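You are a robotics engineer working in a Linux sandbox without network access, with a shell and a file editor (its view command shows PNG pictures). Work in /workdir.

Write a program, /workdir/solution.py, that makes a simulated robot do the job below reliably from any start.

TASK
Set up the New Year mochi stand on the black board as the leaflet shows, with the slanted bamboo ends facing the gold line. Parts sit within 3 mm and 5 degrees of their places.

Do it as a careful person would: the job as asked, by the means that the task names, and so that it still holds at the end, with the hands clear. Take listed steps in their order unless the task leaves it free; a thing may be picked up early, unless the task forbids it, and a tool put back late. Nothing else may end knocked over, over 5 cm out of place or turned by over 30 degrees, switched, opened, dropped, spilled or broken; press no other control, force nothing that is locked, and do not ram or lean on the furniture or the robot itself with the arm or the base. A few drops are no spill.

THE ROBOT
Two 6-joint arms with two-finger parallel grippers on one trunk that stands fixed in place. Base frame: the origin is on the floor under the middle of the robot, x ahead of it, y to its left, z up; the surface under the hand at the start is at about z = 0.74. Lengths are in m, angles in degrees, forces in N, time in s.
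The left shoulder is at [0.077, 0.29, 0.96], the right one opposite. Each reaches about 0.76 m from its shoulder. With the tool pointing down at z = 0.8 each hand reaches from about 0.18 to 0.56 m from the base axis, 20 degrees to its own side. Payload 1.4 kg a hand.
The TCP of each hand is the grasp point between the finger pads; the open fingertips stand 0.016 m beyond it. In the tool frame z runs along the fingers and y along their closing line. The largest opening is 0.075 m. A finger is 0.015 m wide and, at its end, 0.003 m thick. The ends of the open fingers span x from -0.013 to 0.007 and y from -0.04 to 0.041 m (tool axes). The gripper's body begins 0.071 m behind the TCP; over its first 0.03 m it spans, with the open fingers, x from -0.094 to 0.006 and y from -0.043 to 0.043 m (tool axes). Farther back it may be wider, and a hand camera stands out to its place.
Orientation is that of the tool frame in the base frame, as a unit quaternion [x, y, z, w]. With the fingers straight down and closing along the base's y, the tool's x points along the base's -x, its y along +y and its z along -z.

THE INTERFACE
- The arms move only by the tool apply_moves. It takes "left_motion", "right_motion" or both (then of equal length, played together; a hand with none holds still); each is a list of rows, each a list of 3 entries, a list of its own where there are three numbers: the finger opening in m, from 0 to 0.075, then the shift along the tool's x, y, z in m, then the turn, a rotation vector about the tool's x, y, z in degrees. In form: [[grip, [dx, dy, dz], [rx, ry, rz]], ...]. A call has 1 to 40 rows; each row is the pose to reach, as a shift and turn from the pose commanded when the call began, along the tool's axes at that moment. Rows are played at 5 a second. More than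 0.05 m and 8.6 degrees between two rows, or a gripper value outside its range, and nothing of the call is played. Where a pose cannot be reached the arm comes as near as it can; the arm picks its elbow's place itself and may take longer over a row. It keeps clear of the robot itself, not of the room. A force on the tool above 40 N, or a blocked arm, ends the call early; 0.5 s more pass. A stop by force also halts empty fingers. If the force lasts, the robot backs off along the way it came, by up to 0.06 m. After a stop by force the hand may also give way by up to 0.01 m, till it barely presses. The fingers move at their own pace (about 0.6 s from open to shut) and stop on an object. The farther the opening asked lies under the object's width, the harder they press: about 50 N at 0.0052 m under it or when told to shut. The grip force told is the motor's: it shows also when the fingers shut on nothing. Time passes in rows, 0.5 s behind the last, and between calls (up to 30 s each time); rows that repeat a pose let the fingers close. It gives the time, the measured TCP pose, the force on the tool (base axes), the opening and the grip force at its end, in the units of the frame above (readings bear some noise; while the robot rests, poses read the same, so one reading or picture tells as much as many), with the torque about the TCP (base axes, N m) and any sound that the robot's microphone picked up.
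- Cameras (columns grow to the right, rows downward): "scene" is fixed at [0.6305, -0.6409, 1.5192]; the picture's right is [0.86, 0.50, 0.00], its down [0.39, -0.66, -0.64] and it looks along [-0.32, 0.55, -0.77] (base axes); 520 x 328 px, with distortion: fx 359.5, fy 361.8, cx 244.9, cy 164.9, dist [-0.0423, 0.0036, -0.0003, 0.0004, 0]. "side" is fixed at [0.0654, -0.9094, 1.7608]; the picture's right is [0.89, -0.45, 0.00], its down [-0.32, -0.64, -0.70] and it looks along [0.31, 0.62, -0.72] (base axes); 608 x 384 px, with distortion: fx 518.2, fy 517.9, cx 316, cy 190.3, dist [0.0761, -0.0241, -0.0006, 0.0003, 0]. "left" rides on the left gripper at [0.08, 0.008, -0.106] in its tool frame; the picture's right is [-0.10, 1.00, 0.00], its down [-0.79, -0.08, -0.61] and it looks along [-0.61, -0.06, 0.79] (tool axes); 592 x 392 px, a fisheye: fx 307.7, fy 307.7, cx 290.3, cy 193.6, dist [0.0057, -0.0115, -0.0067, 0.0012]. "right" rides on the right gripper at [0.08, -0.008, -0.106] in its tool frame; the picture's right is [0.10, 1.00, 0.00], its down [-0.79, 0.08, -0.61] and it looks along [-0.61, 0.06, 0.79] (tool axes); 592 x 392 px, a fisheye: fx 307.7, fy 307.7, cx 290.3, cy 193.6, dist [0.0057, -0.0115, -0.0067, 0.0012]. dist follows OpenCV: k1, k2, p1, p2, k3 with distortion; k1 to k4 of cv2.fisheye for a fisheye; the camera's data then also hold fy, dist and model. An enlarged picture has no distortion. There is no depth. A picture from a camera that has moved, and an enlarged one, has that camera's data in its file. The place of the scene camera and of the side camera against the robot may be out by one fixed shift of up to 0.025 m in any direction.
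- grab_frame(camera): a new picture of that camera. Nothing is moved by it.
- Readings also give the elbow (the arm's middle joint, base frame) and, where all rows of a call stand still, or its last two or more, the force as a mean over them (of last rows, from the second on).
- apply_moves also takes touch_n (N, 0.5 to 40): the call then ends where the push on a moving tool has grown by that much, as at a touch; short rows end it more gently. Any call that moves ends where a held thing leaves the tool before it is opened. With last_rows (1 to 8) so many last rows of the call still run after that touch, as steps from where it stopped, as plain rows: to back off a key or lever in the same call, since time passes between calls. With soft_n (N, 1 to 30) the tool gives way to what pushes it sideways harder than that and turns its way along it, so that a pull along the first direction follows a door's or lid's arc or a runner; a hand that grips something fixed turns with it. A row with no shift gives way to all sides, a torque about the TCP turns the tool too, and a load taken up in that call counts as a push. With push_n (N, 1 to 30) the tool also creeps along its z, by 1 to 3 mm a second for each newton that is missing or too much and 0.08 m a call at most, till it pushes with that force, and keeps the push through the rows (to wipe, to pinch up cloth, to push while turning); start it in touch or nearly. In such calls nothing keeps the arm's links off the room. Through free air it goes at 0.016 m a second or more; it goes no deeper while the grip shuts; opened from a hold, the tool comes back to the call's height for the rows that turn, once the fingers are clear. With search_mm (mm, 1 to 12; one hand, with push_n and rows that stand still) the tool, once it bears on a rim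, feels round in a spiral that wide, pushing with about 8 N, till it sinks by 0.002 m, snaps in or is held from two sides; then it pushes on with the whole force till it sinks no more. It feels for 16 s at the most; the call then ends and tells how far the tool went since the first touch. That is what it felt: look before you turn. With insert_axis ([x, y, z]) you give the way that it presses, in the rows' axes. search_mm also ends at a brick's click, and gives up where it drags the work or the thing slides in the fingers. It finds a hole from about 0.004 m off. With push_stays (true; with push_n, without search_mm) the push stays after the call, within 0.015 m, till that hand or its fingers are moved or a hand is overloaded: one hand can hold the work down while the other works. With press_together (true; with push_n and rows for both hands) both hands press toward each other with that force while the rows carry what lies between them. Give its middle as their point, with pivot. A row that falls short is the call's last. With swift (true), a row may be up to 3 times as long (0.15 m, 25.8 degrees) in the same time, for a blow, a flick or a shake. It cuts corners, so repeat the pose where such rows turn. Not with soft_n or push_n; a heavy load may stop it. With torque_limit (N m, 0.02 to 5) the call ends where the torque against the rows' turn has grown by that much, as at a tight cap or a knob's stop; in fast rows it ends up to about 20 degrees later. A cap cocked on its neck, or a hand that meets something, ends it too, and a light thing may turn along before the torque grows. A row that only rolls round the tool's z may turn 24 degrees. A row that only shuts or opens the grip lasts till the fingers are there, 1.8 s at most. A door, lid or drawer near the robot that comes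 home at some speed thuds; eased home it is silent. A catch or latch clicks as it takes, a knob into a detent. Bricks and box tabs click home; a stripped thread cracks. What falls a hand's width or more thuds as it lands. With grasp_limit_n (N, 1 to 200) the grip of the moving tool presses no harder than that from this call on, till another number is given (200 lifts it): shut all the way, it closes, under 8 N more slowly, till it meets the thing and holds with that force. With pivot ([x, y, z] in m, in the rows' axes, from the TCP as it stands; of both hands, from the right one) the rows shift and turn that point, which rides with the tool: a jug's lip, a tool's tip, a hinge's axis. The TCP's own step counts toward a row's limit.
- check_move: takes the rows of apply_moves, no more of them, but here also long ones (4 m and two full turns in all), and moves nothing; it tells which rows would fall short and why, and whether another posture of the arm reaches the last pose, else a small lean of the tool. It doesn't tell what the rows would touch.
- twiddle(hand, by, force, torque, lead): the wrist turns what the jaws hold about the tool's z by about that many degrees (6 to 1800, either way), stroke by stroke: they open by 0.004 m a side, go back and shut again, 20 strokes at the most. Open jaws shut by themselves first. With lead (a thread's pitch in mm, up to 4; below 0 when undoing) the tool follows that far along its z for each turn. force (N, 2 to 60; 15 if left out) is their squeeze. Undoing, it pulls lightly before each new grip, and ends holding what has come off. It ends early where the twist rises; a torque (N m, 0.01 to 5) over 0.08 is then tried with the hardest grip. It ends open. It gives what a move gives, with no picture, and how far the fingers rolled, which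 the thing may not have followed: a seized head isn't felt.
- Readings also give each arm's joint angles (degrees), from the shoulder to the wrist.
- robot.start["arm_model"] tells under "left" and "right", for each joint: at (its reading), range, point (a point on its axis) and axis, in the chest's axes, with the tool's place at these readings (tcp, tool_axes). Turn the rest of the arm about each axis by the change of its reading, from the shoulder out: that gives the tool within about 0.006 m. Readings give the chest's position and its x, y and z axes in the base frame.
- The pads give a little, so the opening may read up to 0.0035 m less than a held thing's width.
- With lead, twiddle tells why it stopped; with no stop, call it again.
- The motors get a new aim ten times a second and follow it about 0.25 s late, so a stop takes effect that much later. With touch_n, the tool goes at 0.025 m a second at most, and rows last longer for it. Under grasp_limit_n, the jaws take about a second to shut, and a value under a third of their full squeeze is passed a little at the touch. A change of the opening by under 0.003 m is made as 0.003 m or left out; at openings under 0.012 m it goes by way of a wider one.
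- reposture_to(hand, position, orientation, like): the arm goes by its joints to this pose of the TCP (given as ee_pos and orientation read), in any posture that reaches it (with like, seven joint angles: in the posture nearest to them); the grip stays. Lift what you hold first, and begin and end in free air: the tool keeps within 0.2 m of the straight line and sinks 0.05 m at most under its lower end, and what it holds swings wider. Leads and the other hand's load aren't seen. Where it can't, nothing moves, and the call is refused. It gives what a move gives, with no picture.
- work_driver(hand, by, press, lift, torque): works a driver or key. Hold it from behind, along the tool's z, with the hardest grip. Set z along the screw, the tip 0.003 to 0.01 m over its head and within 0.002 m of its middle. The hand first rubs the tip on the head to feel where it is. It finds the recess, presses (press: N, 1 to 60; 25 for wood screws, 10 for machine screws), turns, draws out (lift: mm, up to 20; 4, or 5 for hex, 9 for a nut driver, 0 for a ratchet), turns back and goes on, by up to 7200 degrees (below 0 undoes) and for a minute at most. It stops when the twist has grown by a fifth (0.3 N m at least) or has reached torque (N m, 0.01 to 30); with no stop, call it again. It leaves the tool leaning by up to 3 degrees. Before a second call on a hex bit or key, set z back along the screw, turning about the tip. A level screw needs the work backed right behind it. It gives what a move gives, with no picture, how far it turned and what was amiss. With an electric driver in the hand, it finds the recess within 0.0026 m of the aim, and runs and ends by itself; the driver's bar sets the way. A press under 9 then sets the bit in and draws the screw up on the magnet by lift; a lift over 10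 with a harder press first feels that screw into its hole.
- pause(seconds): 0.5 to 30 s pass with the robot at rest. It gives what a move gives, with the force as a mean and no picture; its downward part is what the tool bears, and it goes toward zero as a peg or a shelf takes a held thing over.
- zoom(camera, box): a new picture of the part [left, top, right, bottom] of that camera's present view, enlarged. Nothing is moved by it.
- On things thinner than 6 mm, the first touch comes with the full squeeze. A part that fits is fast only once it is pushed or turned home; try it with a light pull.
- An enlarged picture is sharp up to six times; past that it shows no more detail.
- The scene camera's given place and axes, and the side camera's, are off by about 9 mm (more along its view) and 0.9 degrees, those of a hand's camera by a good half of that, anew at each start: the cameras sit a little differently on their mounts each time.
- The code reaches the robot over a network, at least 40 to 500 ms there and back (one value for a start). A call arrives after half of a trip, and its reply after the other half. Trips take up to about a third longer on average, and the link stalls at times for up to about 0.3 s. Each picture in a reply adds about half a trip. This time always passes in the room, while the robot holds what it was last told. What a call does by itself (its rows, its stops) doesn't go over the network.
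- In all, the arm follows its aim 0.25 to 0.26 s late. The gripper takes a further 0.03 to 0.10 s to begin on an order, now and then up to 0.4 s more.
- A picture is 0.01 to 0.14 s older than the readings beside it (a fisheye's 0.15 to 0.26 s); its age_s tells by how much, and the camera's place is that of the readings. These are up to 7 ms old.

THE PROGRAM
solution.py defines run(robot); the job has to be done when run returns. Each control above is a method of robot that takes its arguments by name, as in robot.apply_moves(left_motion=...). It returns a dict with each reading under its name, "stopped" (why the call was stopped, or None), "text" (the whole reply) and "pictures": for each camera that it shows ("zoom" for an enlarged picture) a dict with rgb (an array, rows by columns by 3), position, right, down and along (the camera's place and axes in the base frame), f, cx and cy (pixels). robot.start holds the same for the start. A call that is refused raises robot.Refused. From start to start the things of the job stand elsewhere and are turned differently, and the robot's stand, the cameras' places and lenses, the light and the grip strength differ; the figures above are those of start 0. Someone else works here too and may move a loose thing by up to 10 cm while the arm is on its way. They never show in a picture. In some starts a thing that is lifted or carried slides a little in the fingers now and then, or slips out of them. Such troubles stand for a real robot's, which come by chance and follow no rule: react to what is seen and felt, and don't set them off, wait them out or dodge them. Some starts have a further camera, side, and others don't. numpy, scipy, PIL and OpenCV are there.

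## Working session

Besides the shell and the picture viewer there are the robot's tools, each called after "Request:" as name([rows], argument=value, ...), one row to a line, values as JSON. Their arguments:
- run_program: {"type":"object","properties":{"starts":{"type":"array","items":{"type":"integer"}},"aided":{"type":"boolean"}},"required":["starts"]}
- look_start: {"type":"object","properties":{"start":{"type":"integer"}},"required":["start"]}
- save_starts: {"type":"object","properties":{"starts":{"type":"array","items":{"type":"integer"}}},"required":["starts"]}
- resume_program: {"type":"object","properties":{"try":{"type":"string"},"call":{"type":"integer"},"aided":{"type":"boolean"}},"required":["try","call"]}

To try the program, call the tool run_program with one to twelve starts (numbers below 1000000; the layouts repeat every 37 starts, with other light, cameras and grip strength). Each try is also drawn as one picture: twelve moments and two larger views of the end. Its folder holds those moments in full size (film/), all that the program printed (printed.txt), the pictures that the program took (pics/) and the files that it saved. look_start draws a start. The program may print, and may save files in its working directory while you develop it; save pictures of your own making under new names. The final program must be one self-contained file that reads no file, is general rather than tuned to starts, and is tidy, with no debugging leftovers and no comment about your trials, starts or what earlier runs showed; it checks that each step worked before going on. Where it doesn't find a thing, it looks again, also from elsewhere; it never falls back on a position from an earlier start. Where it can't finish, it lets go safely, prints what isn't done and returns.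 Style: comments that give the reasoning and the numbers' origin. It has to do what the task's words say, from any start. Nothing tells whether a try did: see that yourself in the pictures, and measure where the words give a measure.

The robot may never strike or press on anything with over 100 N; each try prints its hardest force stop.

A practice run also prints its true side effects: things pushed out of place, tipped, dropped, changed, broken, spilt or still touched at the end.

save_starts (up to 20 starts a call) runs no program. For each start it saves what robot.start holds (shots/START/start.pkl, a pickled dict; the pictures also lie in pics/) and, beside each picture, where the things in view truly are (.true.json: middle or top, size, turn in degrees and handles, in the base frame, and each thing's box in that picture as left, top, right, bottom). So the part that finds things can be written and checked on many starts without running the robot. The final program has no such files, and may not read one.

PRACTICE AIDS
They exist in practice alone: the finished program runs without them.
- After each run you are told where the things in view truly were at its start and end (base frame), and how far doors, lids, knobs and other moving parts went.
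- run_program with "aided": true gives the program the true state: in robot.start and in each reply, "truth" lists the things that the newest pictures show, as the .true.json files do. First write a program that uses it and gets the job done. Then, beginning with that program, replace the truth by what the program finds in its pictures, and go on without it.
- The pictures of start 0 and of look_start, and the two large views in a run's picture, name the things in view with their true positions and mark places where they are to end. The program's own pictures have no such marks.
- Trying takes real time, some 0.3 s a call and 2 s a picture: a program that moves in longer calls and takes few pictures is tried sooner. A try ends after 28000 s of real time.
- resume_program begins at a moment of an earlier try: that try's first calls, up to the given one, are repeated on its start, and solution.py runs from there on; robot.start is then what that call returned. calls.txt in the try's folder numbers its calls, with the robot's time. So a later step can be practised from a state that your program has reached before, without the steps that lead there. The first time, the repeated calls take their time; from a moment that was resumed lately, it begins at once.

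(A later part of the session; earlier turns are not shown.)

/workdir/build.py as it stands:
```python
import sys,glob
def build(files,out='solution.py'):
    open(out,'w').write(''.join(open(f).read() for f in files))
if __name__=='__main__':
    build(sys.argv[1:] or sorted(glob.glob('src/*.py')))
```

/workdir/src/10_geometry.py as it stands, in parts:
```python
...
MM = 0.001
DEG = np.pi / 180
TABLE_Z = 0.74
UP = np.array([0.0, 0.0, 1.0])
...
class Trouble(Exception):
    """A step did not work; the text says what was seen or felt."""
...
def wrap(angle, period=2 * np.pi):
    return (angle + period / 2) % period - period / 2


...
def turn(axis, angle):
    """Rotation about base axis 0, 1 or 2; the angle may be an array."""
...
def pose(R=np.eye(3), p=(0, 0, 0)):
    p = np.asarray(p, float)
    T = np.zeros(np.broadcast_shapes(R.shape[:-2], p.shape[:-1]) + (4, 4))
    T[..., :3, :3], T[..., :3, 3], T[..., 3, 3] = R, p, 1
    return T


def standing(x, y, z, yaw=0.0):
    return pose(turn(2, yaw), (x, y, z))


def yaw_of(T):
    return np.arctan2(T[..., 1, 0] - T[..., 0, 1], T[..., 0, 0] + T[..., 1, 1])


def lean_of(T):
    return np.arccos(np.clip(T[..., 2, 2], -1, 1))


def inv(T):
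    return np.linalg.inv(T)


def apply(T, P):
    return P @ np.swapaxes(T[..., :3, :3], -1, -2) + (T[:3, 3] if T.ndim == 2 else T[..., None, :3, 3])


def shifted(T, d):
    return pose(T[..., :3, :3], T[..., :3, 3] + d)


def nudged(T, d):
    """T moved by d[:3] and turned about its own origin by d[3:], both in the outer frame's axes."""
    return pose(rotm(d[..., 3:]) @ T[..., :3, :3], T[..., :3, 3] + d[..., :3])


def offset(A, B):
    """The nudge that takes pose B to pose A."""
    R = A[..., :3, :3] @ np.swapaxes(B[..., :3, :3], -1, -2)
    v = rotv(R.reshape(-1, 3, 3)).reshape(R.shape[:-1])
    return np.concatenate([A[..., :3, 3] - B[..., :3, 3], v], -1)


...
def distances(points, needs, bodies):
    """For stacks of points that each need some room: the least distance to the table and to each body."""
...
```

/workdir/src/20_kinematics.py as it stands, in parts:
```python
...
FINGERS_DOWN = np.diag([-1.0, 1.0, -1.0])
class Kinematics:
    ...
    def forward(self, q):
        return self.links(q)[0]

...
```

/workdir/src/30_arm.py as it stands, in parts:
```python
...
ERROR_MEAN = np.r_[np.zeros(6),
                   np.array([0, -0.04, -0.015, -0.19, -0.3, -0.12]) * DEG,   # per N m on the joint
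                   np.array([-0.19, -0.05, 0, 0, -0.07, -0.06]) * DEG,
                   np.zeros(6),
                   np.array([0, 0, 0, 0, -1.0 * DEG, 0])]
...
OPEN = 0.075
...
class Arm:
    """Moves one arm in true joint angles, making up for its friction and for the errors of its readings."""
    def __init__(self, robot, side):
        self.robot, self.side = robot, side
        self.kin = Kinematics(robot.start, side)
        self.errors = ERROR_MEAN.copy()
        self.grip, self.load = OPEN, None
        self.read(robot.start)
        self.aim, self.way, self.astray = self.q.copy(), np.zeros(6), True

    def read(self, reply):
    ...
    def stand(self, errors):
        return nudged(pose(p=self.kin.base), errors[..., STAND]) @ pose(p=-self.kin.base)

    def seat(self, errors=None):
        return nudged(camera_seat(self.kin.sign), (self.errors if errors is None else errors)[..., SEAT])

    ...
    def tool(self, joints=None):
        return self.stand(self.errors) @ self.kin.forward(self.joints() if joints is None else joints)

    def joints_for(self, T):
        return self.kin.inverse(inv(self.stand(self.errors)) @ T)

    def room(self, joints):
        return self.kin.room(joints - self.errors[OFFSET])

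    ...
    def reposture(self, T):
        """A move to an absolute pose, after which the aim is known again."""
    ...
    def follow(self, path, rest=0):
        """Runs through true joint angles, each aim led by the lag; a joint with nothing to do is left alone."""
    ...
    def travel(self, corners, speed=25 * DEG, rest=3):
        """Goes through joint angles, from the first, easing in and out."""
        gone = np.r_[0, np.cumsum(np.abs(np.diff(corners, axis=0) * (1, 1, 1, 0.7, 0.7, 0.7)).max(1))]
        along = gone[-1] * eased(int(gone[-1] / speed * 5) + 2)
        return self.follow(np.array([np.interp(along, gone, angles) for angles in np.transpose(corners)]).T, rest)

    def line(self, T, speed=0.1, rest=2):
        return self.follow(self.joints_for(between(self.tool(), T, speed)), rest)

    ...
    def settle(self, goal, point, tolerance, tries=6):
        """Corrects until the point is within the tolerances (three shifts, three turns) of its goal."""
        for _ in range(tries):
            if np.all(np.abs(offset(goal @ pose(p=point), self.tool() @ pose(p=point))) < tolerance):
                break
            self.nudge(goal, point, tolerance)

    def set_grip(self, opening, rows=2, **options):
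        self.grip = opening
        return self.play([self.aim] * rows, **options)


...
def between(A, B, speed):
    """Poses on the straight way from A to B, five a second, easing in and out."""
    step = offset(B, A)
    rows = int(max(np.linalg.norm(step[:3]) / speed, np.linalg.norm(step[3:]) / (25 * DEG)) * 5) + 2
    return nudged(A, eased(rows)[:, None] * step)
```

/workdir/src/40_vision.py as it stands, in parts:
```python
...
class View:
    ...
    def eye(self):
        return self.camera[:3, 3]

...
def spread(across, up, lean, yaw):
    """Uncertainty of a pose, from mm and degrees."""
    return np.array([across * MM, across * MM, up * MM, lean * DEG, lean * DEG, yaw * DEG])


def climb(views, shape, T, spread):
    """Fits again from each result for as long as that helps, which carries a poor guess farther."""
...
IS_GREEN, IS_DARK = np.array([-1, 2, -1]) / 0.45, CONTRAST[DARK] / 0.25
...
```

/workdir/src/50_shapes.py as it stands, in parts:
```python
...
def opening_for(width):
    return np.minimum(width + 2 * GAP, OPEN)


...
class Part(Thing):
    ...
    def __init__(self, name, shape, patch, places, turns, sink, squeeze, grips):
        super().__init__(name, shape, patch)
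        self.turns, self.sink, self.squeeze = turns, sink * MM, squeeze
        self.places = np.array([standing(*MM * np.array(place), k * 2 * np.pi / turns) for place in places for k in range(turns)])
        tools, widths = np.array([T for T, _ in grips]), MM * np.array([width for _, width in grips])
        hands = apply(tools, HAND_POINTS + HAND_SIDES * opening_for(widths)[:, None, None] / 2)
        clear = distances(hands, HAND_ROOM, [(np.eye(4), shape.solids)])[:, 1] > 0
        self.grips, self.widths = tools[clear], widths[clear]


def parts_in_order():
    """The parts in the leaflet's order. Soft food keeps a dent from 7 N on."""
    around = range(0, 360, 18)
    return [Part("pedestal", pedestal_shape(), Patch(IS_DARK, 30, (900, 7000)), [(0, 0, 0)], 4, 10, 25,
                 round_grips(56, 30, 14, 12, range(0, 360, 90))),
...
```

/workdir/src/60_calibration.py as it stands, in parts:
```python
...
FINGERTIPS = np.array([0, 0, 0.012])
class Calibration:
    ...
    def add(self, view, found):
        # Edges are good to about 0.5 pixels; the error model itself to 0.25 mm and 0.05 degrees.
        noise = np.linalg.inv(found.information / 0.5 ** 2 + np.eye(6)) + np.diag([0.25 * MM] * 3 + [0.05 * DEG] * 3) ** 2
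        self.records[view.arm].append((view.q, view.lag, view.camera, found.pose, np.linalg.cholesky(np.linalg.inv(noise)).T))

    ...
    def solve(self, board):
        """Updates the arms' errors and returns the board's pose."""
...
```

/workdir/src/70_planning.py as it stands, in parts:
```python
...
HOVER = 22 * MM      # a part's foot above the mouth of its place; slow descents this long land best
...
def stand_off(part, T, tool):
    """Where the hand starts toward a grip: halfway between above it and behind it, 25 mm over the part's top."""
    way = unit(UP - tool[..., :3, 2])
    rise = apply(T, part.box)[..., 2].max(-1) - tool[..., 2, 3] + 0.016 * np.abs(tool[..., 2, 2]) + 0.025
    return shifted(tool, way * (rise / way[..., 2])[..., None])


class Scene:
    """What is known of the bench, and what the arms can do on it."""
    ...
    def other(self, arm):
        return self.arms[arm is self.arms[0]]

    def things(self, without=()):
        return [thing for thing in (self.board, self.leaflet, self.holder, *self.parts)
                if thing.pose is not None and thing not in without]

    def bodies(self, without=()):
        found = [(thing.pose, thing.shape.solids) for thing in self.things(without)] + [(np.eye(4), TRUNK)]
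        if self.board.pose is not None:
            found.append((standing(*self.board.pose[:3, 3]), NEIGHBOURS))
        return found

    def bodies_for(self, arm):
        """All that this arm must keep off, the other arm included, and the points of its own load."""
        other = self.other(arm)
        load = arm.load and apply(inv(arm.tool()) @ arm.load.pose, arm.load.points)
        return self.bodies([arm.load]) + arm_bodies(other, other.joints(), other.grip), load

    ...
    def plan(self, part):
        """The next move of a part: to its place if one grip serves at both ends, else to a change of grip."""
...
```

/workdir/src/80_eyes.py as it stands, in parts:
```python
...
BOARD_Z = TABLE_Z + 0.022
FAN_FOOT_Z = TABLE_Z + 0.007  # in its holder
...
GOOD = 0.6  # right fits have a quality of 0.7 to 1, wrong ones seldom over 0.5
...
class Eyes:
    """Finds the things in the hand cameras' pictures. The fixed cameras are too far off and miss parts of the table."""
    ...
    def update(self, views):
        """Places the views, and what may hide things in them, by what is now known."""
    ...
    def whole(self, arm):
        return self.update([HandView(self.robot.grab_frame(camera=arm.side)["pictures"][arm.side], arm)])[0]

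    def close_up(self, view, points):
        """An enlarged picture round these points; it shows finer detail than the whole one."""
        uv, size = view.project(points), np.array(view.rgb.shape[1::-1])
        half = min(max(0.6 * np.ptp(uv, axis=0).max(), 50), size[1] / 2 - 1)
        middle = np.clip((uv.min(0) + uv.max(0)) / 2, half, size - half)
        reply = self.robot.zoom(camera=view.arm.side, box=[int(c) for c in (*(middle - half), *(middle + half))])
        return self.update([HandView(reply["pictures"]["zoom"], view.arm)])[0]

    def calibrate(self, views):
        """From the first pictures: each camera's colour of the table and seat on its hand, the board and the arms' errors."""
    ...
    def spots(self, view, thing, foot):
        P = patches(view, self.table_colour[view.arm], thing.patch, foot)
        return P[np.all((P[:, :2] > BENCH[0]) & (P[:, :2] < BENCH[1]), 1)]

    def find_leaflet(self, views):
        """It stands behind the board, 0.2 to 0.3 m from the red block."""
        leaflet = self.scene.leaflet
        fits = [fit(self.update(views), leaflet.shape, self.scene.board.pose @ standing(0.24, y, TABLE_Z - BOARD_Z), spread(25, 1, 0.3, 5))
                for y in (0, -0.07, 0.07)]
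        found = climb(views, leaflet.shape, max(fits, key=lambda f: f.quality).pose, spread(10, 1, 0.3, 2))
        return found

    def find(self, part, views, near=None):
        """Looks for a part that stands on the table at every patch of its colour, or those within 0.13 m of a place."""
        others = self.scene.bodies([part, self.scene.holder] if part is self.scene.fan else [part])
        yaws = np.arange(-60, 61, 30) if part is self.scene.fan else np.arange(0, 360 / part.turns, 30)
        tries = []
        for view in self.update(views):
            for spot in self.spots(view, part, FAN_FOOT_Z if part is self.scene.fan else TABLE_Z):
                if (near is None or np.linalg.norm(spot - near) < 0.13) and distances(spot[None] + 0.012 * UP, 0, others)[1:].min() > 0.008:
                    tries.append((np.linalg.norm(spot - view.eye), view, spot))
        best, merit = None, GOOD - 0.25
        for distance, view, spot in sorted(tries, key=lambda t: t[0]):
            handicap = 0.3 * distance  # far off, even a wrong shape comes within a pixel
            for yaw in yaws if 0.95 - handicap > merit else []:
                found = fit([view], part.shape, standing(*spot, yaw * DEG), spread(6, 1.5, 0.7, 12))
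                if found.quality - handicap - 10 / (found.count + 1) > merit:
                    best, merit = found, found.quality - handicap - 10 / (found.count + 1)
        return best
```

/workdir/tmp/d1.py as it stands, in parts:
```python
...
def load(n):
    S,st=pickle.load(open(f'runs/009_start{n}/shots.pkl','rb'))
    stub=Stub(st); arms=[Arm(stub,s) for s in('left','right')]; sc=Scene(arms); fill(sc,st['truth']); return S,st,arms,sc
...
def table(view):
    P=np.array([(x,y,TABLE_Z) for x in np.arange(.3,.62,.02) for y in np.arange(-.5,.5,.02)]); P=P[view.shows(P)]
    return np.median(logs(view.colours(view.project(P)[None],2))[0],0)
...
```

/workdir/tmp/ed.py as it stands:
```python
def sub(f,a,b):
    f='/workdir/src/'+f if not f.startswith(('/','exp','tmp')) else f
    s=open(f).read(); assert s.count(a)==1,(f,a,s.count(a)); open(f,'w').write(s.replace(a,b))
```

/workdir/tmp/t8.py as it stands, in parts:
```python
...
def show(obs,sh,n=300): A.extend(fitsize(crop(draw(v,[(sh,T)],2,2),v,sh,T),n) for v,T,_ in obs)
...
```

View /workdir/tmp/s.png

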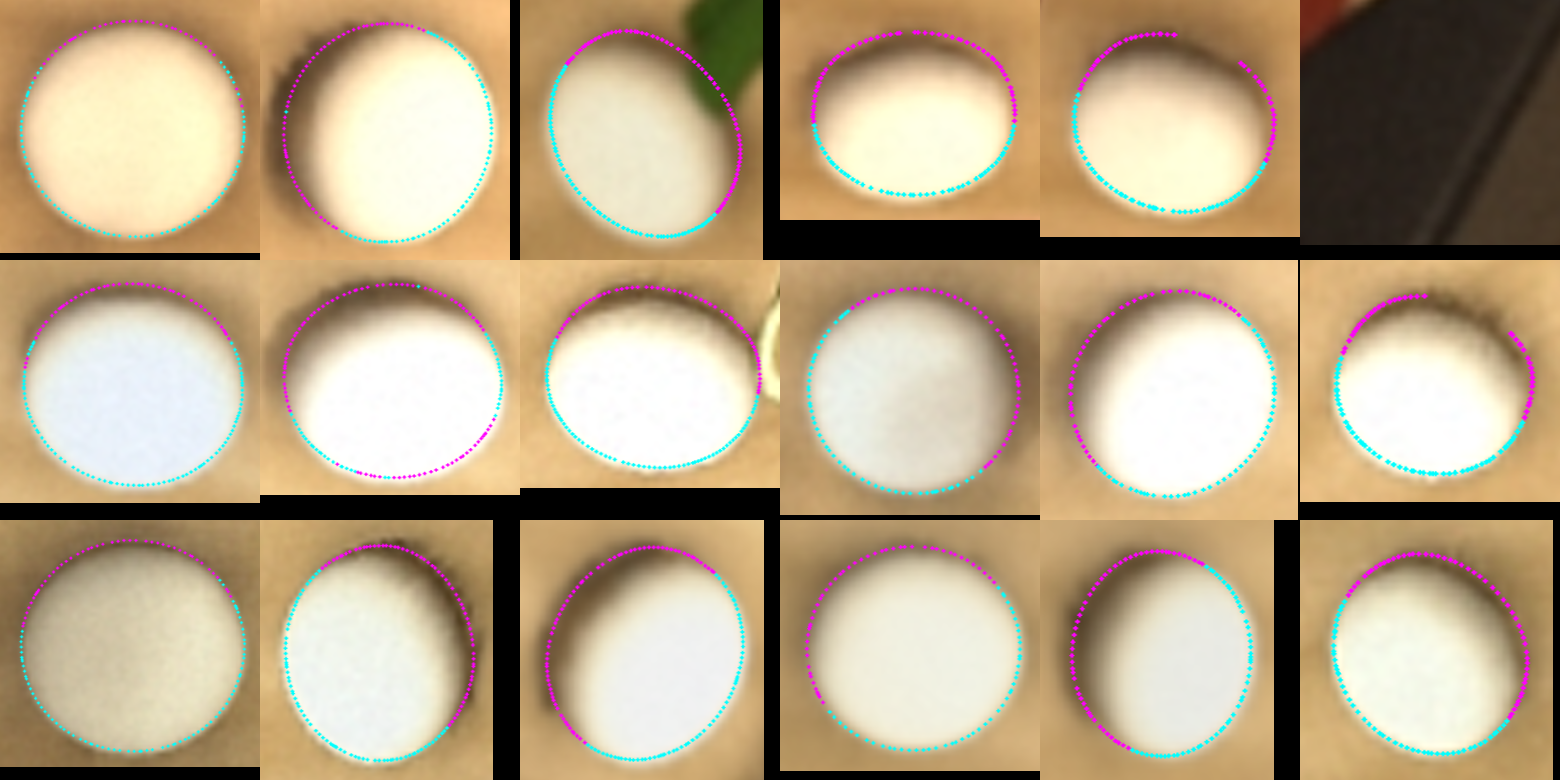

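```bash
cd /workdir; python3 - <<'E'
import sys; sys.path.insert(0,'tmp')
from ed import sub
f='30_arm.py'
sub(f,'''        self.errors = ERROR_MEAN.copy()
        self.grip, self.load = OPEN, None
''','''        self.errors = ERROR_MEAN.copy()
        self.drift = np.eye(4)  # what the calibration leaves over in the present posture, as a look at the board tells
        self.grip, self.load, self.hold = OPEN, None, None  # the hold is the load's pose in the tool frame
''')
sub(f,'''        return self.stand(self.errors) @ self.kin.forward(''','''        return self.drift @ self.stand(self.errors) @ self.kin.forward(''')
sub(f,'''inv(self.stand(self.errors)) @ T)''','''inv(self.drift @ self.stand(self.errors)) @ T)''')
sub(f,'''    def set_grip(self''','''    def approach(self, T, rest=2):
        """A straight move whose last 25 mm are slow: that lands within a millimetre, where a fast one overshoots by two."""
        start = self.tool()
        slow = nudged(T, offset(start, T) * min(1, 0.025 / np.linalg.norm(start[:3, 3] - T[:3, 3])))
        return self.follow(self.joints_for(np.vstack([between(start, slow, 0.06), between(slow, T, 0.012)])), rest)

    def set_grip(self''')
f='50_shapes.py'
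sub(f,'''        self.grips, self.widths = tools[clear], widths[clear]
''','''        self.grips, self.widths = tools[clear], widths[clear]

    def alike(self, T, near):
        """Of the poses that look like T, the one whose heading is nearest to another pose's."""
        turned = yaw_of(inv(T) @ near)
        return T @ standing(0, 0, 0, turned - (0 if self.turns > 4 else wrap(turned, 2 * np.pi / self.turns)))
''')
f='70_planning.py'
sub(f,'''    def things(self, without=()):
        return''','''    def things(self, without=()):
        for arm in self.arms:
            if arm.load:
                arm.load.pose = arm.tool() @ arm.hold
        return''')
sub(f,'''apply(inv(arm.tool()) @ arm.load.pose, arm.load.points)''','''apply(arm.hold, arm.load.points)''')
s=open('src/80_eyes.py').read()
i=s.index('    def find_leaflet')
s=s[:i]+'''    def find_leaflet(self, views):
        """It stands behind the board, 0.2 to 0.3 m from the red block."""
        leaflet, board = self.scene.leaflet, self.scene.board
        fits = [climb(self.update(views), leaflet.shape, board.pose @ standing(0.24, y, TABLE_Z - BOARD_Z), spread(25, 3, 1, 5))
                for y in (0, -0.07, 0.07)]
        found = max(fits, key=lambda f: f.quality)
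        if found.quality > 0.45:
            leaflet.pose = standing(*found.pose[:2, 3], TABLE_Z, yaw_of(found.pose))

    def find(self, part, views, near=None):
        """Looks for a part that stands on the table at every patch of its colour, or those within 0.13 m of a place."""
        is_fan = part is self.scene.fan
        others, tries = self.scene.bodies([part, self.scene.holder] if is_fan else [part]), []
        for view in self.update(views):
            for spot in self.spots(view, part, FAN_FOOT_Z if is_fan else TABLE_Z):
                free = distances(spot[None] + 0.012 * UP, 0, others)[1:].min() > 0.008
                if free and (near is None or np.linalg.norm(spot - near) < 0.13):
                    tries.append((np.linalg.norm(spot - view.eye), view, spot))
        best, merit = None, GOOD - 0.2
        for distance, view, spot in sorted(tries, key=lambda t: t[0]):
            handicap = 0.3 * distance  # far off, even a wrong shape comes within a pixel
            if 0.95 - handicap > merit:
                yaws = range(-60, 61, 30) if is_fan else range(0, 360 // part.turns, 30)
                fits = [fit([view], part.shape, standing(*spot, yaw * DEG), spread(6, 1.5, 0.7, 12)) for yaw in yaws]
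                found = fit([view], part.shape, max(fits, key=sureness).pose, spread(4, 1, 0.3, 8))
                if sureness(found) - handicap > merit:
                    best, merit = found, sureness(found) - handicap
        return best

    def see_board(self, view):
        """Learns from the board in this view and makes the arm's pose agree with it. Tells whether the board showed."""
        arm, board = view.arm, self.scene.board
        found = climb([view], board.shape, board.pose, spread(3, 3, 0.7, 0.7))
        if found.quality < GOOD or found.count < 100:
            return False
        in_camera = inv(view.camera) @ found.pose
        if found.quality > 0.8 and found.count > 200:
            self.calibration.add(view, found)
            change = self.calibration.solve(board.pose) @ inv(board.pose)
            for thing in self.scene.things():
                thing.pose = change @ thing.pose
        arm.drift = np.eye(4)
        arm.drift = board.pose @ inv(view.tool() @ arm.seat() @ in_camera)
        self.update([view])
        return True

    def measure(self, part, view, spread):
        """Fits a part near its known pose, first in the whole view and then enlarged. None if it isn't there."""
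        found = climb([view], part.shape, part.pose, spread)
        if found.quality > GOOD - 0.2:
            found = fit([self.close_up(view, apply(found.pose, part.box))], part.shape, found.pose, spread / 2)
        return part.alike(found.pose, part.pose) if found.quality > GOOD - 0.1 else None


def sureness(found):
    """A fit's quality, less an allowance for chance where few edge points show."""
    return found.quality - 6 / (found.count + 1)
'''
open('src/80_eyes.py','w').write(s)
E
cat > src/90_job.py <<'E'


# ---------------------------------------------------------------- the job

# Poses of the tool as (ahead, outward, height, heading inward, lean), well above all that stands on the table.
PARK = 0.22, 0.52, 0.99, -50, 0
SURVEY = [(0.30, 0.44, 0.99, -10, 5), (0.36, 0.38, 1.0, 0, 27), (0.36, 0.12, 1.0, 15, 27), (0.31, 0.16, 0.99, 10, 5)]
SECOND_SURVEY = [(0.26, 0.30, 0.98, 25, -5), (0.38, 0.24, 1.02, -30, 25), (0.38, 0.42, 1.02, 35, 25), (0.27, 0.05, 0.98, -15, 0)]


def lookout(arm, ahead, outward, height, heading, lean):
    R = turn(2, arm.kin.sign * heading * DEG) @ turn(1, -lean * DEG) @ FINGERS_DOWN
    return pose(R, (ahead, -arm.kin.sign * outward, height))


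class Job:
    def __init__(self, robot):
        self.arms = [Arm(robot, side) for side in ("left", "right")]
        self.scene = Scene(self.arms)
        self.eyes = Eyes(robot, self.scene)

    # Getting about

    def go(self, arm, T):
        if arm.astray:
            arm.reposture(arm.tool())
        arm.drift = np.eye(4)
        way = self.scene.way(arm, arm.joints_for(T))
        if way is None:
            raise Trouble("no clear way for the " + arm.side + " arm")
        self.check(arm, arm.travel(way))

    def check(self, arm, stopped):
        if stopped:
            raise Trouble(f"the {arm.side} arm stopped: {stopped}")

    def park(self, arm):
        if np.linalg.norm(offset(arm.tool(), lookout(arm, *PARK))[:3]) > 0.03:
            self.go(arm, lookout(arm, *PARK))

    # Looking round

    def tour(self, poses):
        views = []
        for arm in self.arms:
            self.park(self.scene.other(arm))
            arm.grip = OPEN
            for where in poses:
                self.go(arm, lookout(arm, *where))
                views.append(self.eyes.whole(arm))
        return views

    def survey(self):
        scene, views = self.scene, []
        for poses in SURVEY, SECOND_SURVEY:
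            views += self.tour(poses)
            if scene.board.pose is None and not self.eyes.calibrate(views):
                continue
            if scene.leaflet.pose is None:
                self.eyes.find_leaflet(views)
            # The plainest colours first: what is known can't be taken for something else.
            for part in sorted(scene.parts, key=lambda p: p.patch.colour is IS_DARK):
                found = part.pose is None and self.eyes.find(part, views)
                if found:
                    self.note(part, found.pose)
            missing = [thing.name for thing in (scene.board, scene.leaflet, *scene.parts) if thing.pose is None]
            if not missing:
                return
        raise Trouble("not found: " + ", ".join(missing))

    def note(self, part, T):
        part.pose = T
        if part is self.scene.fan and not self.on_board(part):
            self.scene.holder.pose = standing(*T[:2, 3], TABLE_Z, yaw_of(T))

    def on_board(self, part):
        return self.scene.board.shape.solids[0].distance(apply(inv(self.scene.board.pose), part.pose[:3, 3]) * (1, 1, 0)) < 1e-6

    # Taking and putting

    def reach_for(self, part):
        """Brings a hand before the part, with a fresh look at it; returns the move planned for it."""
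        for _ in range(4):
            move = self.scene.plan(part)
            arm, planned = move.arm, part.pose
            self.park(self.scene.other(arm))
            arm.grip = opening_for(move.width)
            self.go(arm, stand_off(part, part.pose, part.pose @ move.grip))
            view = self.eyes.whole(arm)
            if self.on_board(part):
                self.eyes.see_board(view)
            else:
                found = self.eyes.find(part, [view], part.pose[:3, 3])
                if found:
                    part.pose = part.alike(found.pose, planned)
            seen = self.eyes.measure(part, view, spread(3, 1.5, 0.7, 6))
            if seen is None:
                raise Trouble(f"the {part.name} isn't where it was")
            self.note(part, seen)
            change = offset(seen, planned)
            if np.linalg.norm(change[:3]) < 8 * MM and abs(change[5]) < 8 * DEG:
                return move
        raise Trouble(f"the {part.name} is seen somewhere else each time")

    def take(self, part, move):
        arm = move.arm
        self.check(arm, arm.approach(part.pose @ move.grip))
        found = fit([self.eyes.whole(arm)], part.shape, part.pose, spread(2, 1.5, 0.7, 3))
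        if found.quality > GOOD:
            part.pose = part.alike(found.pose, part.pose)
        arm.settle(part.pose @ move.grip, FINGERTIPS, np.array([2 * MM, 2 * MM, 3 * MM, 4 * DEG, 4 * DEG, 4 * DEG]), 2)
        arm.set_grip(0, 3, grasp_limit_n=part.squeeze)
        if abs(arm.width + 1.5 * MM - move.width) > 5 * MM:
            raise Trouble(f"the fingers closed to {arm.width / MM:.0f} mm on the {part.name}")
        # The fingers centre the part between them.
        hold = inv(arm.tool()) @ part.pose
        arm.load, arm.hold = part, shifted(hold, (0, -(hold @ move.grip)[1, 3], 0))
        self.check(arm, arm.line(shifted(arm.tool(), (0.045 if part is self.scene.fan else 0.03) * UP), 0.04))

    def put(self, part, move):
        arm, board = move.arm, self.scene.board
        place = inv(board.pose) @ move.goal
        sink = part.sink if abs(move.goal[2, 3] - TABLE_Z) > 1e-4 else 0

        def tool(height):
            return shifted(board.pose @ place @ inv(arm.hold), height * UP)

        self.go(arm, tool(sink + HOVER))
        for _ in range(3):
            view = self.eyes.whole(arm)
            self.eyes.see_board(view)
            seen = self.eyes.measure(part, view, spread(2, 2, 2, 3))
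            if seen is None:
                raise Trouble(f"the {part.name} isn't in the hand")
            arm.hold = inv(arm.tool()) @ seen
            miss = offset(shifted(board.pose @ place, (sink + HOVER) * UP), seen)
            if np.linalg.norm(miss[:2]) < 5 * MM and np.linalg.norm(miss[3:]) < 4 * DEG:
                break
            self.check(arm, arm.line(tool(sink + HOVER), 0.03))
        self.check(arm, arm.approach(tool(sink + 4 * MM)))
        arm.settle(tool(sink + 4 * MM), arm.hold[:3, 3], np.array([0.8 * MM, 0.8 * MM, 3 * MM, 2 * DEG, 2 * DEG, 2 * DEG]), 3)
        self.check(arm, arm.line(tool(-4 * MM if sink else -1.5 * MM), 0.01))
        self.seated(part, arm, tool(0))
        arm.load, part.pose = None, board.pose @ place
        arm.set_grip(opening_for(move.width))
        self.check(arm, arm.line(stand_off(part, part.pose, arm.tool()), 0.05))
        view = self.eyes.whole(arm)
        self.eyes.see_board(view)
        seen = self.eyes.measure(part, view, spread(2, 1.5, 1.5, 3))
        if seen is not None:
            part.pose = seen

    def seated(self, part, arm, goal):
        return offset(arm.tool(), goal)[2] < 2.5 * MM

    def work(self):
        self.survey()
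        for part in self.scene.parts:
            for _ in range(2):
                if not self.on_board(part):
                    move = self.reach_for(part)
                    self.take(part, move)
                    self.put(part, move)
        for arm in self.arms:
            self.park(arm)


def run(robot):
    Job(robot).work()
E
cat > exp/hook.py <<'E'


import pickle, time, traceback
_L={'f':None,'r':None,'views':[], 'job':None}
def _log(*a):
    _L['f'].write(' '.join(str(x) for x in a)+'\n'); _L['f'].flush()
def _v6(d): return '[%s | %s]'%(' '.join('%.1f'%(x/MM) for x in d[:3]),' '.join('%.1f'%(x/DEG) for x in d[3:]))
class _Logged:
    def __init__(s,robot): s.r=robot; s.start=robot.start; s.Refused=robot.Refused; s.n=0; s.t=0; s.truth=None; s.f=open('calls_text.txt','w')
    def __getattr__(s,name):
        def call(**kw):
            s.n+=1; r=getattr(s.r,name)(**kw); s.t=r.get('time_s',s.t); s.last=r
            if r.get('pictures') and name=='grab_frame': s.truth=r.get('truth')
            s.f.write(f'--- {s.n} {name} '+' '.join(f'{k}={len(v)} rows, last {np.round(np.r_[v[-1][0],v[-1][1],v[-1][2]],4).tolist()}' if k.endswith('motion') else f'{k}={v}' for k,v in kw.items())+'\n'+r['text']+'\n'); s.f.flush()
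            if r.get('stopped'): _log('   !! stopped',s.n,r['stopped'])
            for l in r['text'].split('\n'):
                if 'sound' in l.lower() or 'hear' in l.lower() or 'short by' in l: _log('   !!',s.n,l[:200])
            return r
        return call
_TN={'pedestal':('wooden pedestal',0),'dish':('offering dish',0),'large mochi':('large round mochi',0),'small mochi':('small round mochi',0),'orange':('little orange',90),'fan':('paper fan',90),'posy':('bamboo posy',90)}
def _truth(part,T):
    """estimate minus truth, both relative to the board"""
    tr=_L['r'].truth; sc=_L['job'].scene
    if not tr or part.name not in _TN: return ''
    for t in tr:
        if t['name']=='lacquer board': _L['B']=standing(t['centre'][0]-.006,t['centre'][1],.762,(t['yaw']+90)*DEG)
    c=[t for t in tr if t['name']==_TN[part.name][0]]
    if not c or 'B' not in _L: return ''
    E=_L['B']@inv(sc.board.pose)@T; mid=apply(E,np.array([0,0,part.box[:,2].max()/2]))
    t=min(c,key=lambda t:np.linalg.norm(np.array(t['centre'])-mid))
    return 'est-truth %.1f %.1f z%.1f yaw %.1f lean %.1f/%s'%(*((mid-t['centre'])[:2]/MM),(E[2,3]-t['foot_top_z'][0])/MM,wrap(yaw_of(E)-(t['yaw']+_TN[part.name][1])*DEG,2*np.pi/part.turns)/DEG if part.turns<5 else 0,lean_of(E)/DEG,t.get('tilt'))
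def _wrap(cls,name,before=None,after=None):
    if not hasattr(cls,name): return
    old=getattr(cls,name)
    def new(self,*a,**k):
        if before: before(self,*a,**k)
        r=old(self,*a,**k)
        if after: after(r,self,*a,**k)
        return r
    setattr(cls,name,new)
def _at(): return '@%d t%.0f'%(_L['r'].n,_L['r'].t)
_fit0=fit
def fit(views,shape,T,spread):
    f=_fit0(views,shape,T,spread); _L['fit']=f; _L['guess']=T; return f
def _keep(view):
    sc=_L['job'].scene
    _L['views'].append(dict(n=_L['r'].n,side=view.arm.side,pic={k:v for k,v in list(_L['r'].last['pictures'].values())[0].items()},q=view.q,lag=view.lag,opening=view.opening,camera=view.camera,tool=view.tool(),errors=view.arm.errors.copy(),drift=view.arm.drift,
        poses=[t.pose for t in (sc.board,sc.leaflet,sc.holder,*sc.parts)],other=(sc.other(view.arm).q,sc.other(view.arm).aim,sc.other(view.arm).width,sc.other(view.arm).errors.copy()),truth=_L['r'].truth,hold=view.arm.hold if view.arm.load else None))
_wrap(Eyes,'whole',after=lambda r,s,*a,**k:_keep(r)); _wrap(Eyes,'close_up',after=lambda r,s,*a,**k:_keep(r))
_wrap(Eyes,'calibrate',after=lambda r,s,v:_log('calibrated',r,[len(x) for x in s.calibration.records.values()],len(s.calibration.tips),_at()))
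_wrap(Eyes,'find',after=lambda r,s,p,v,*a,**k:_log('  find',p.name,len(v),'none' if r is None else 'q%.2f n%d (%.3f %.3f %.0f) %s'%(r.quality,r.count,*r.pose[:2,3],yaw_of(r.pose)/DEG,_truth(p,r.pose))))
_wrap(Eyes,'see_board',after=lambda r,s,v:_log('  board',r,'q%.2f n%d'%(_L['fit'].quality,_L['fit'].count),'seen',_v6(offset(_L['fit'].pose,_L['guess'])),'drift',_v6(offset(v.arm.drift@s.scene.board.pose,s.scene.board.pose))))
_wrap(Eyes,'measure',after=lambda r,s,p,*a,**k:_log('  measure',p.name,_at(),'q%.2f n%d'%(_L['fit'].quality,_L['fit'].count),'NONE' if r is None else _v6(offset(r,p.pose))+' '+_truth(p,r)))
def _plan(m,s,p,*a,**k):
    d=lambda T:'%d/%d'%(lean_of(-T)/DEG,m.arm.room(m.arm.joints_for(T))/DEG)
    _log('PLAN',p.name,_at(),m.arm.side,'cost %.1f'%m.cost,d(p.pose@m.grip),'>',d(m.goal@m.grip),'goal',np.round((inv(s.board.pose)@m.goal)[:3,3]/MM).tolist(),'handover' if m.taker else '')
_wrap(Scene,'plan',after=_plan)
_wrap(Arm,'approach',after=lambda r,s,T,*a,**k:_log('  approach',_at(),_v6(offset(s.tool(),T))))
_wrap(Arm,'nudge',after=lambda r,s,g,p,t:_log('  nudge',_v6(offset(s.tool()@pose(p=p),g@pose(p=p)))))
_wrap(Arm,'set_grip',after=lambda r,s,o,*a,**k:_log('  grip',_at(),'%.1f -> %.1f mm %.1f N'%(o/MM,s.width/MM,s.squeeze)))
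_wrap(Job,'seated',after=lambda r,s,p,arm,g,*a,**k:_log('  seated',r,_v6(offset(arm.tool()@arm.hold,g@arm.hold)),'force',_L['r'].last.get(arm.side+'_contact_force')))
_wrap(Job,'__init__',after=lambda r,s,robot:_L.update(job=s))
_T0=Trouble.__init__
def _T(self,*a): _log('TROUBLE',_at(),*a); _T0(self,*a)
Trouble.__init__=_T
_run0=run
def run(robot):
    _L['f']=open('log.txt','w'); _L['r']=_Logged(robot)
    try: _run0(_L['r'])
    except Exception: _log(traceback.format_exc()); print('EXC',traceback.format_exc()[-300:])
    _log('END',_at(),'cpu %.0f'%time.process_time())
    pickle.dump((_L['views'],{k:v for k,v in robot.start.items() if k!='pictures'}),open('views.pkl','wb'))
E
python3 build.py src/*.py exp/hook.py; python3 -c "import solution"
```

```text
(no output)
```

Request:
run_program(starts=[0,9,19], aided=true)

```text
start 0: the program ran to its end; ended at 138 s after 61 calls; force stops 0; side effects: none; picture: runs/010_start0/film.png
truly, at the start (base frame, m): wooden pedestal middle [0.487, 0.238, 0.764], turned 9.0 degrees; offering dish middle [0.378, 0.134, 0.753], turned -95.0 degrees; large round mochi middle [0.344, -0.281, 0.751], turned -64.0 degrees; small round mochi middle [0.45, -0.319, 0.749], turned 103.0 degrees; little orange middle [0.328, -0.056, 0.752], turned 90.0 degrees; paper fan middle [0.547, -0.341, 0.827], turned -122.0 degrees; bamboo posy middle [0.321, 0.301, 0.791], turned -132.0 degrees; bamboo posy middle [0.347, -0.435, 0.791], turned -126.0 degrees; lacquer board middle [0.458, -0.095, 0.756], turned -90.0 degrees
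truly, at the end (base frame, m): wooden pedestal middle [0.452, -0.095, 0.786], turned 0.0 degrees; offering dish middle [0.453, -0.094, 0.815], turned 180.0 degrees; large round mochi middle [0.309, -0.325, 0.751], turned -67.0 degrees; small round mochi middle [0.45, -0.319, 0.749], turned 103.0 degrees; little orange middle [0.328, -0.056, 0.752], turned 90.0 degrees; paper fan middle [0.547, -0.341, 0.827], turned -122.0 degrees; bamboo posy middle [0.321, 0.301, 0.791], turned -132.0 degrees; bamboo posy middle [0.347, -0.435, 0.791], turned -126.0 degrees; stone holder middle [0.548, -0.342, 0.757], turned -122.0 degrees; lacquer board middle [0.458, -0.095, 0.756], turned -90.0 degrees; thumb nut middle [0.352, 0.535, 0.749], turned 90.0 degrees; thumb nut middle [0.352, 0.615, 0.749], turned 90.0 degrees; wooden pusher middle [0.442, 0.515, 0.768], turned 90.0 degrees; wooden pusher middle [0.442, 0.6, 0.768], turned 90.0 degrees; wooden pusher middle [0.522, 0.565, 0.768], turned 90.0 degrees; mochi stand leaflet middle [0.727, -0.188, 0.873], turned -87.0 degrees
EXC n.py", line 1445, in run
    Job(robot).work()
    ~~~~~~~~~~~~~~~^^
  File "solution.py", line 1437, in work
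    move = self.reach_for(part)
  File "solution.py", line 1374, in reach_for
    raise Trouble(f"the {part.name} isn't where it was")
<run_path>.Trouble: the large mochi isn't where it was

start 9: the program ran to its end; ended at 180 s after 94 calls; force stops 0; side effects: ny small is still touched; picture: runs/010_start9/film.png
truly, at the start (base frame, m): wooden pedestal middle [0.343, 0.33, 0.764], turned 171.0 degrees; offering dish middle [0.512, 0.289, 0.753], turned 136.0 degrees; large round mochi middle [0.324, 0.047, 0.751], turned 98.0 degrees; small round mochi middle [0.41, -0.329, 0.749], turned 54.0 degrees; little orange middle [0.447, -0.408, 0.752], turned -58.0 degrees; paper fan middle [0.529, -0.24, 0.827], turned -101.0 degrees; bamboo posy middle [0.319, 0.129, 0.791], turned -75.0 degrees; bamboo posy middle [0.306, -0.426, 0.791], turned 50.0 degrees; teacup lid middle [0.32, -0.69, 0.755], turned 90.0 degrees; lacquer board middle [0.458, -0.045, 0.756], turned -90.0 degrees; blue teacup middle [0.29, -0.8, 0.773], turned 90.0 degrees; stone holder middle [0.531, -0.24, 0.757], turned -101.0 degrees; wooden saucer middle [0.42, -0.78, 0.748], turned 90.0 degrees
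truly, at the end (base frame, m): wooden pedestal middle [0.452, -0.045, 0.786], turned 90.0 degrees; offering dish middle [0.451, -0.044, 0.815], turned 90.0 degrees; large round mochi middle [0.449, -0.047, 0.825], turned 25.0 degrees; small round mochi middle [0.411, -0.327, 0.749], turned 55.0 degrees; little orange middle [0.447, -0.408, 0.752], turned -58.0 degrees; paper fan middle [0.529, -0.24, 0.827], turned -101.0 degrees; bamboo posy middle [0.319, 0.129, 0.791], turned -75.0 degrees; bamboo posy middle [0.306, -0.426, 0.791], turned 50.0 degrees; stone holder middle [0.531, -0.24, 0.757], turned -101.0 degrees; thumb nut middle [0.352, 0.585, 0.749], turned 90.0 degrees; lacquer board middle [0.458, -0.045, 0.756], turned -90.0 degrees; thumb nut middle [0.352, 0.665, 0.749], turned 90.0 degrees; wooden pusher middle [0.442, 0.565, 0.768], turned 90.0 degrees; wooden pusher middle [0.442, 0.65, 0.768], turned 90.0 degrees; teacup lid middle [0.32, -0.69, 0.755], turned 90.0 degrees; wooden pusher middle [0.522, 0.615, 0.768], turned 90.0 degrees
EXC ~~~~~~~~~^^
  File "solution.py", line 1438, in work
    self.take(part, move)
    ~~~~~~~~~^^^^^^^^^^^^
  File "solution.py", line 1390, in take
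    raise Trouble(f"the fingers closed to {arm.width / MM:.0f} mm on the {part.name}")
<run_path>.Trouble: the fingers closed to 36 mm on the small mochi

start 19: the program ran to its end; ended at 158 s after 63 calls; force stops 0; side effects: ny large is still touched; picture: runs/010_start19/film.png
truly, at the start (base frame, m): wooden pedestal middle [0.327, 0.243, 0.764], turned 4.0 degrees; offering dish middle [0.606, 0.38, 0.753], turned 158.0 degrees; large round mochi middle [0.322, 0.14, 0.751], turned -56.0 degrees; small round mochi middle [0.338, -0.137, 0.749], turned -169.0 degrees; little orange middle [0.32, 0.043, 0.752], turned 102.0 degrees; paper fan middle [0.51, -0.204, 0.827], turned -89.0 degrees; bamboo posy middle [0.362, 0.338, 0.791], turned -89.0 degrees; bamboo posy middle [0.406, -0.073, 0.791], turned 74.0 degrees; lacquer board middle [0.458, 0.105, 0.756], turned -90.0 degrees; stone holder middle [0.512, -0.204, 0.757], turned -89.0 degrees; mochi stand leaflet middle [0.686, 0.025, 0.873], turned -91.0 degrees
truly, at the end (base frame, m): wooden pedestal middle [0.452, 0.105, 0.786], turned 0.0 degrees; offering dish middle [0.452, 0.105, 0.815], turned 179.0 degrees; large round mochi middle [0.322, 0.14, 0.752], turned -56.0 degrees; small round mochi middle [0.338, -0.137, 0.749], turned -169.0 degrees; little orange middle [0.32, 0.043, 0.752], turned 102.0 degrees; paper fan middle [0.51, -0.204, 0.827], turned -89.0 degrees; bamboo posy middle [0.362, 0.338, 0.791], turned -89.0 degrees; bamboo posy middle [0.406, -0.073, 0.791], turned 74.0 degrees; lacquer board middle [0.458, 0.105, 0.756], turned -90.0 degrees; teacup lid middle [0.32, -0.54, 0.755], turned 90.0 degrees; blue teacup middle [0.29, -0.65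, 0.773], turned 90.0 degrees; wooden saucer middle [0.42, -0.63, 0.748], turned 90.0 degrees; mochi stand leaflet middle [0.686, 0.025, 0.873], turned -91.0 degrees; stone holder middle [0.512, -0.204, 0.757], turned -89.0 degrees
EXC ~~~~~~~~~^^
  File "solution.py", line 1438, in work
    self.take(part, move)
    ~~~~~~~~~^^^^^^^^^^^^
  File "solution.py", line 1390, in take
    raise Trouble(f"the fingers closed to {arm.width / MM:.0f} mm on the {part.name}")
<run_path>.Trouble: the fingers closed to 48 mm on the large mochi
```

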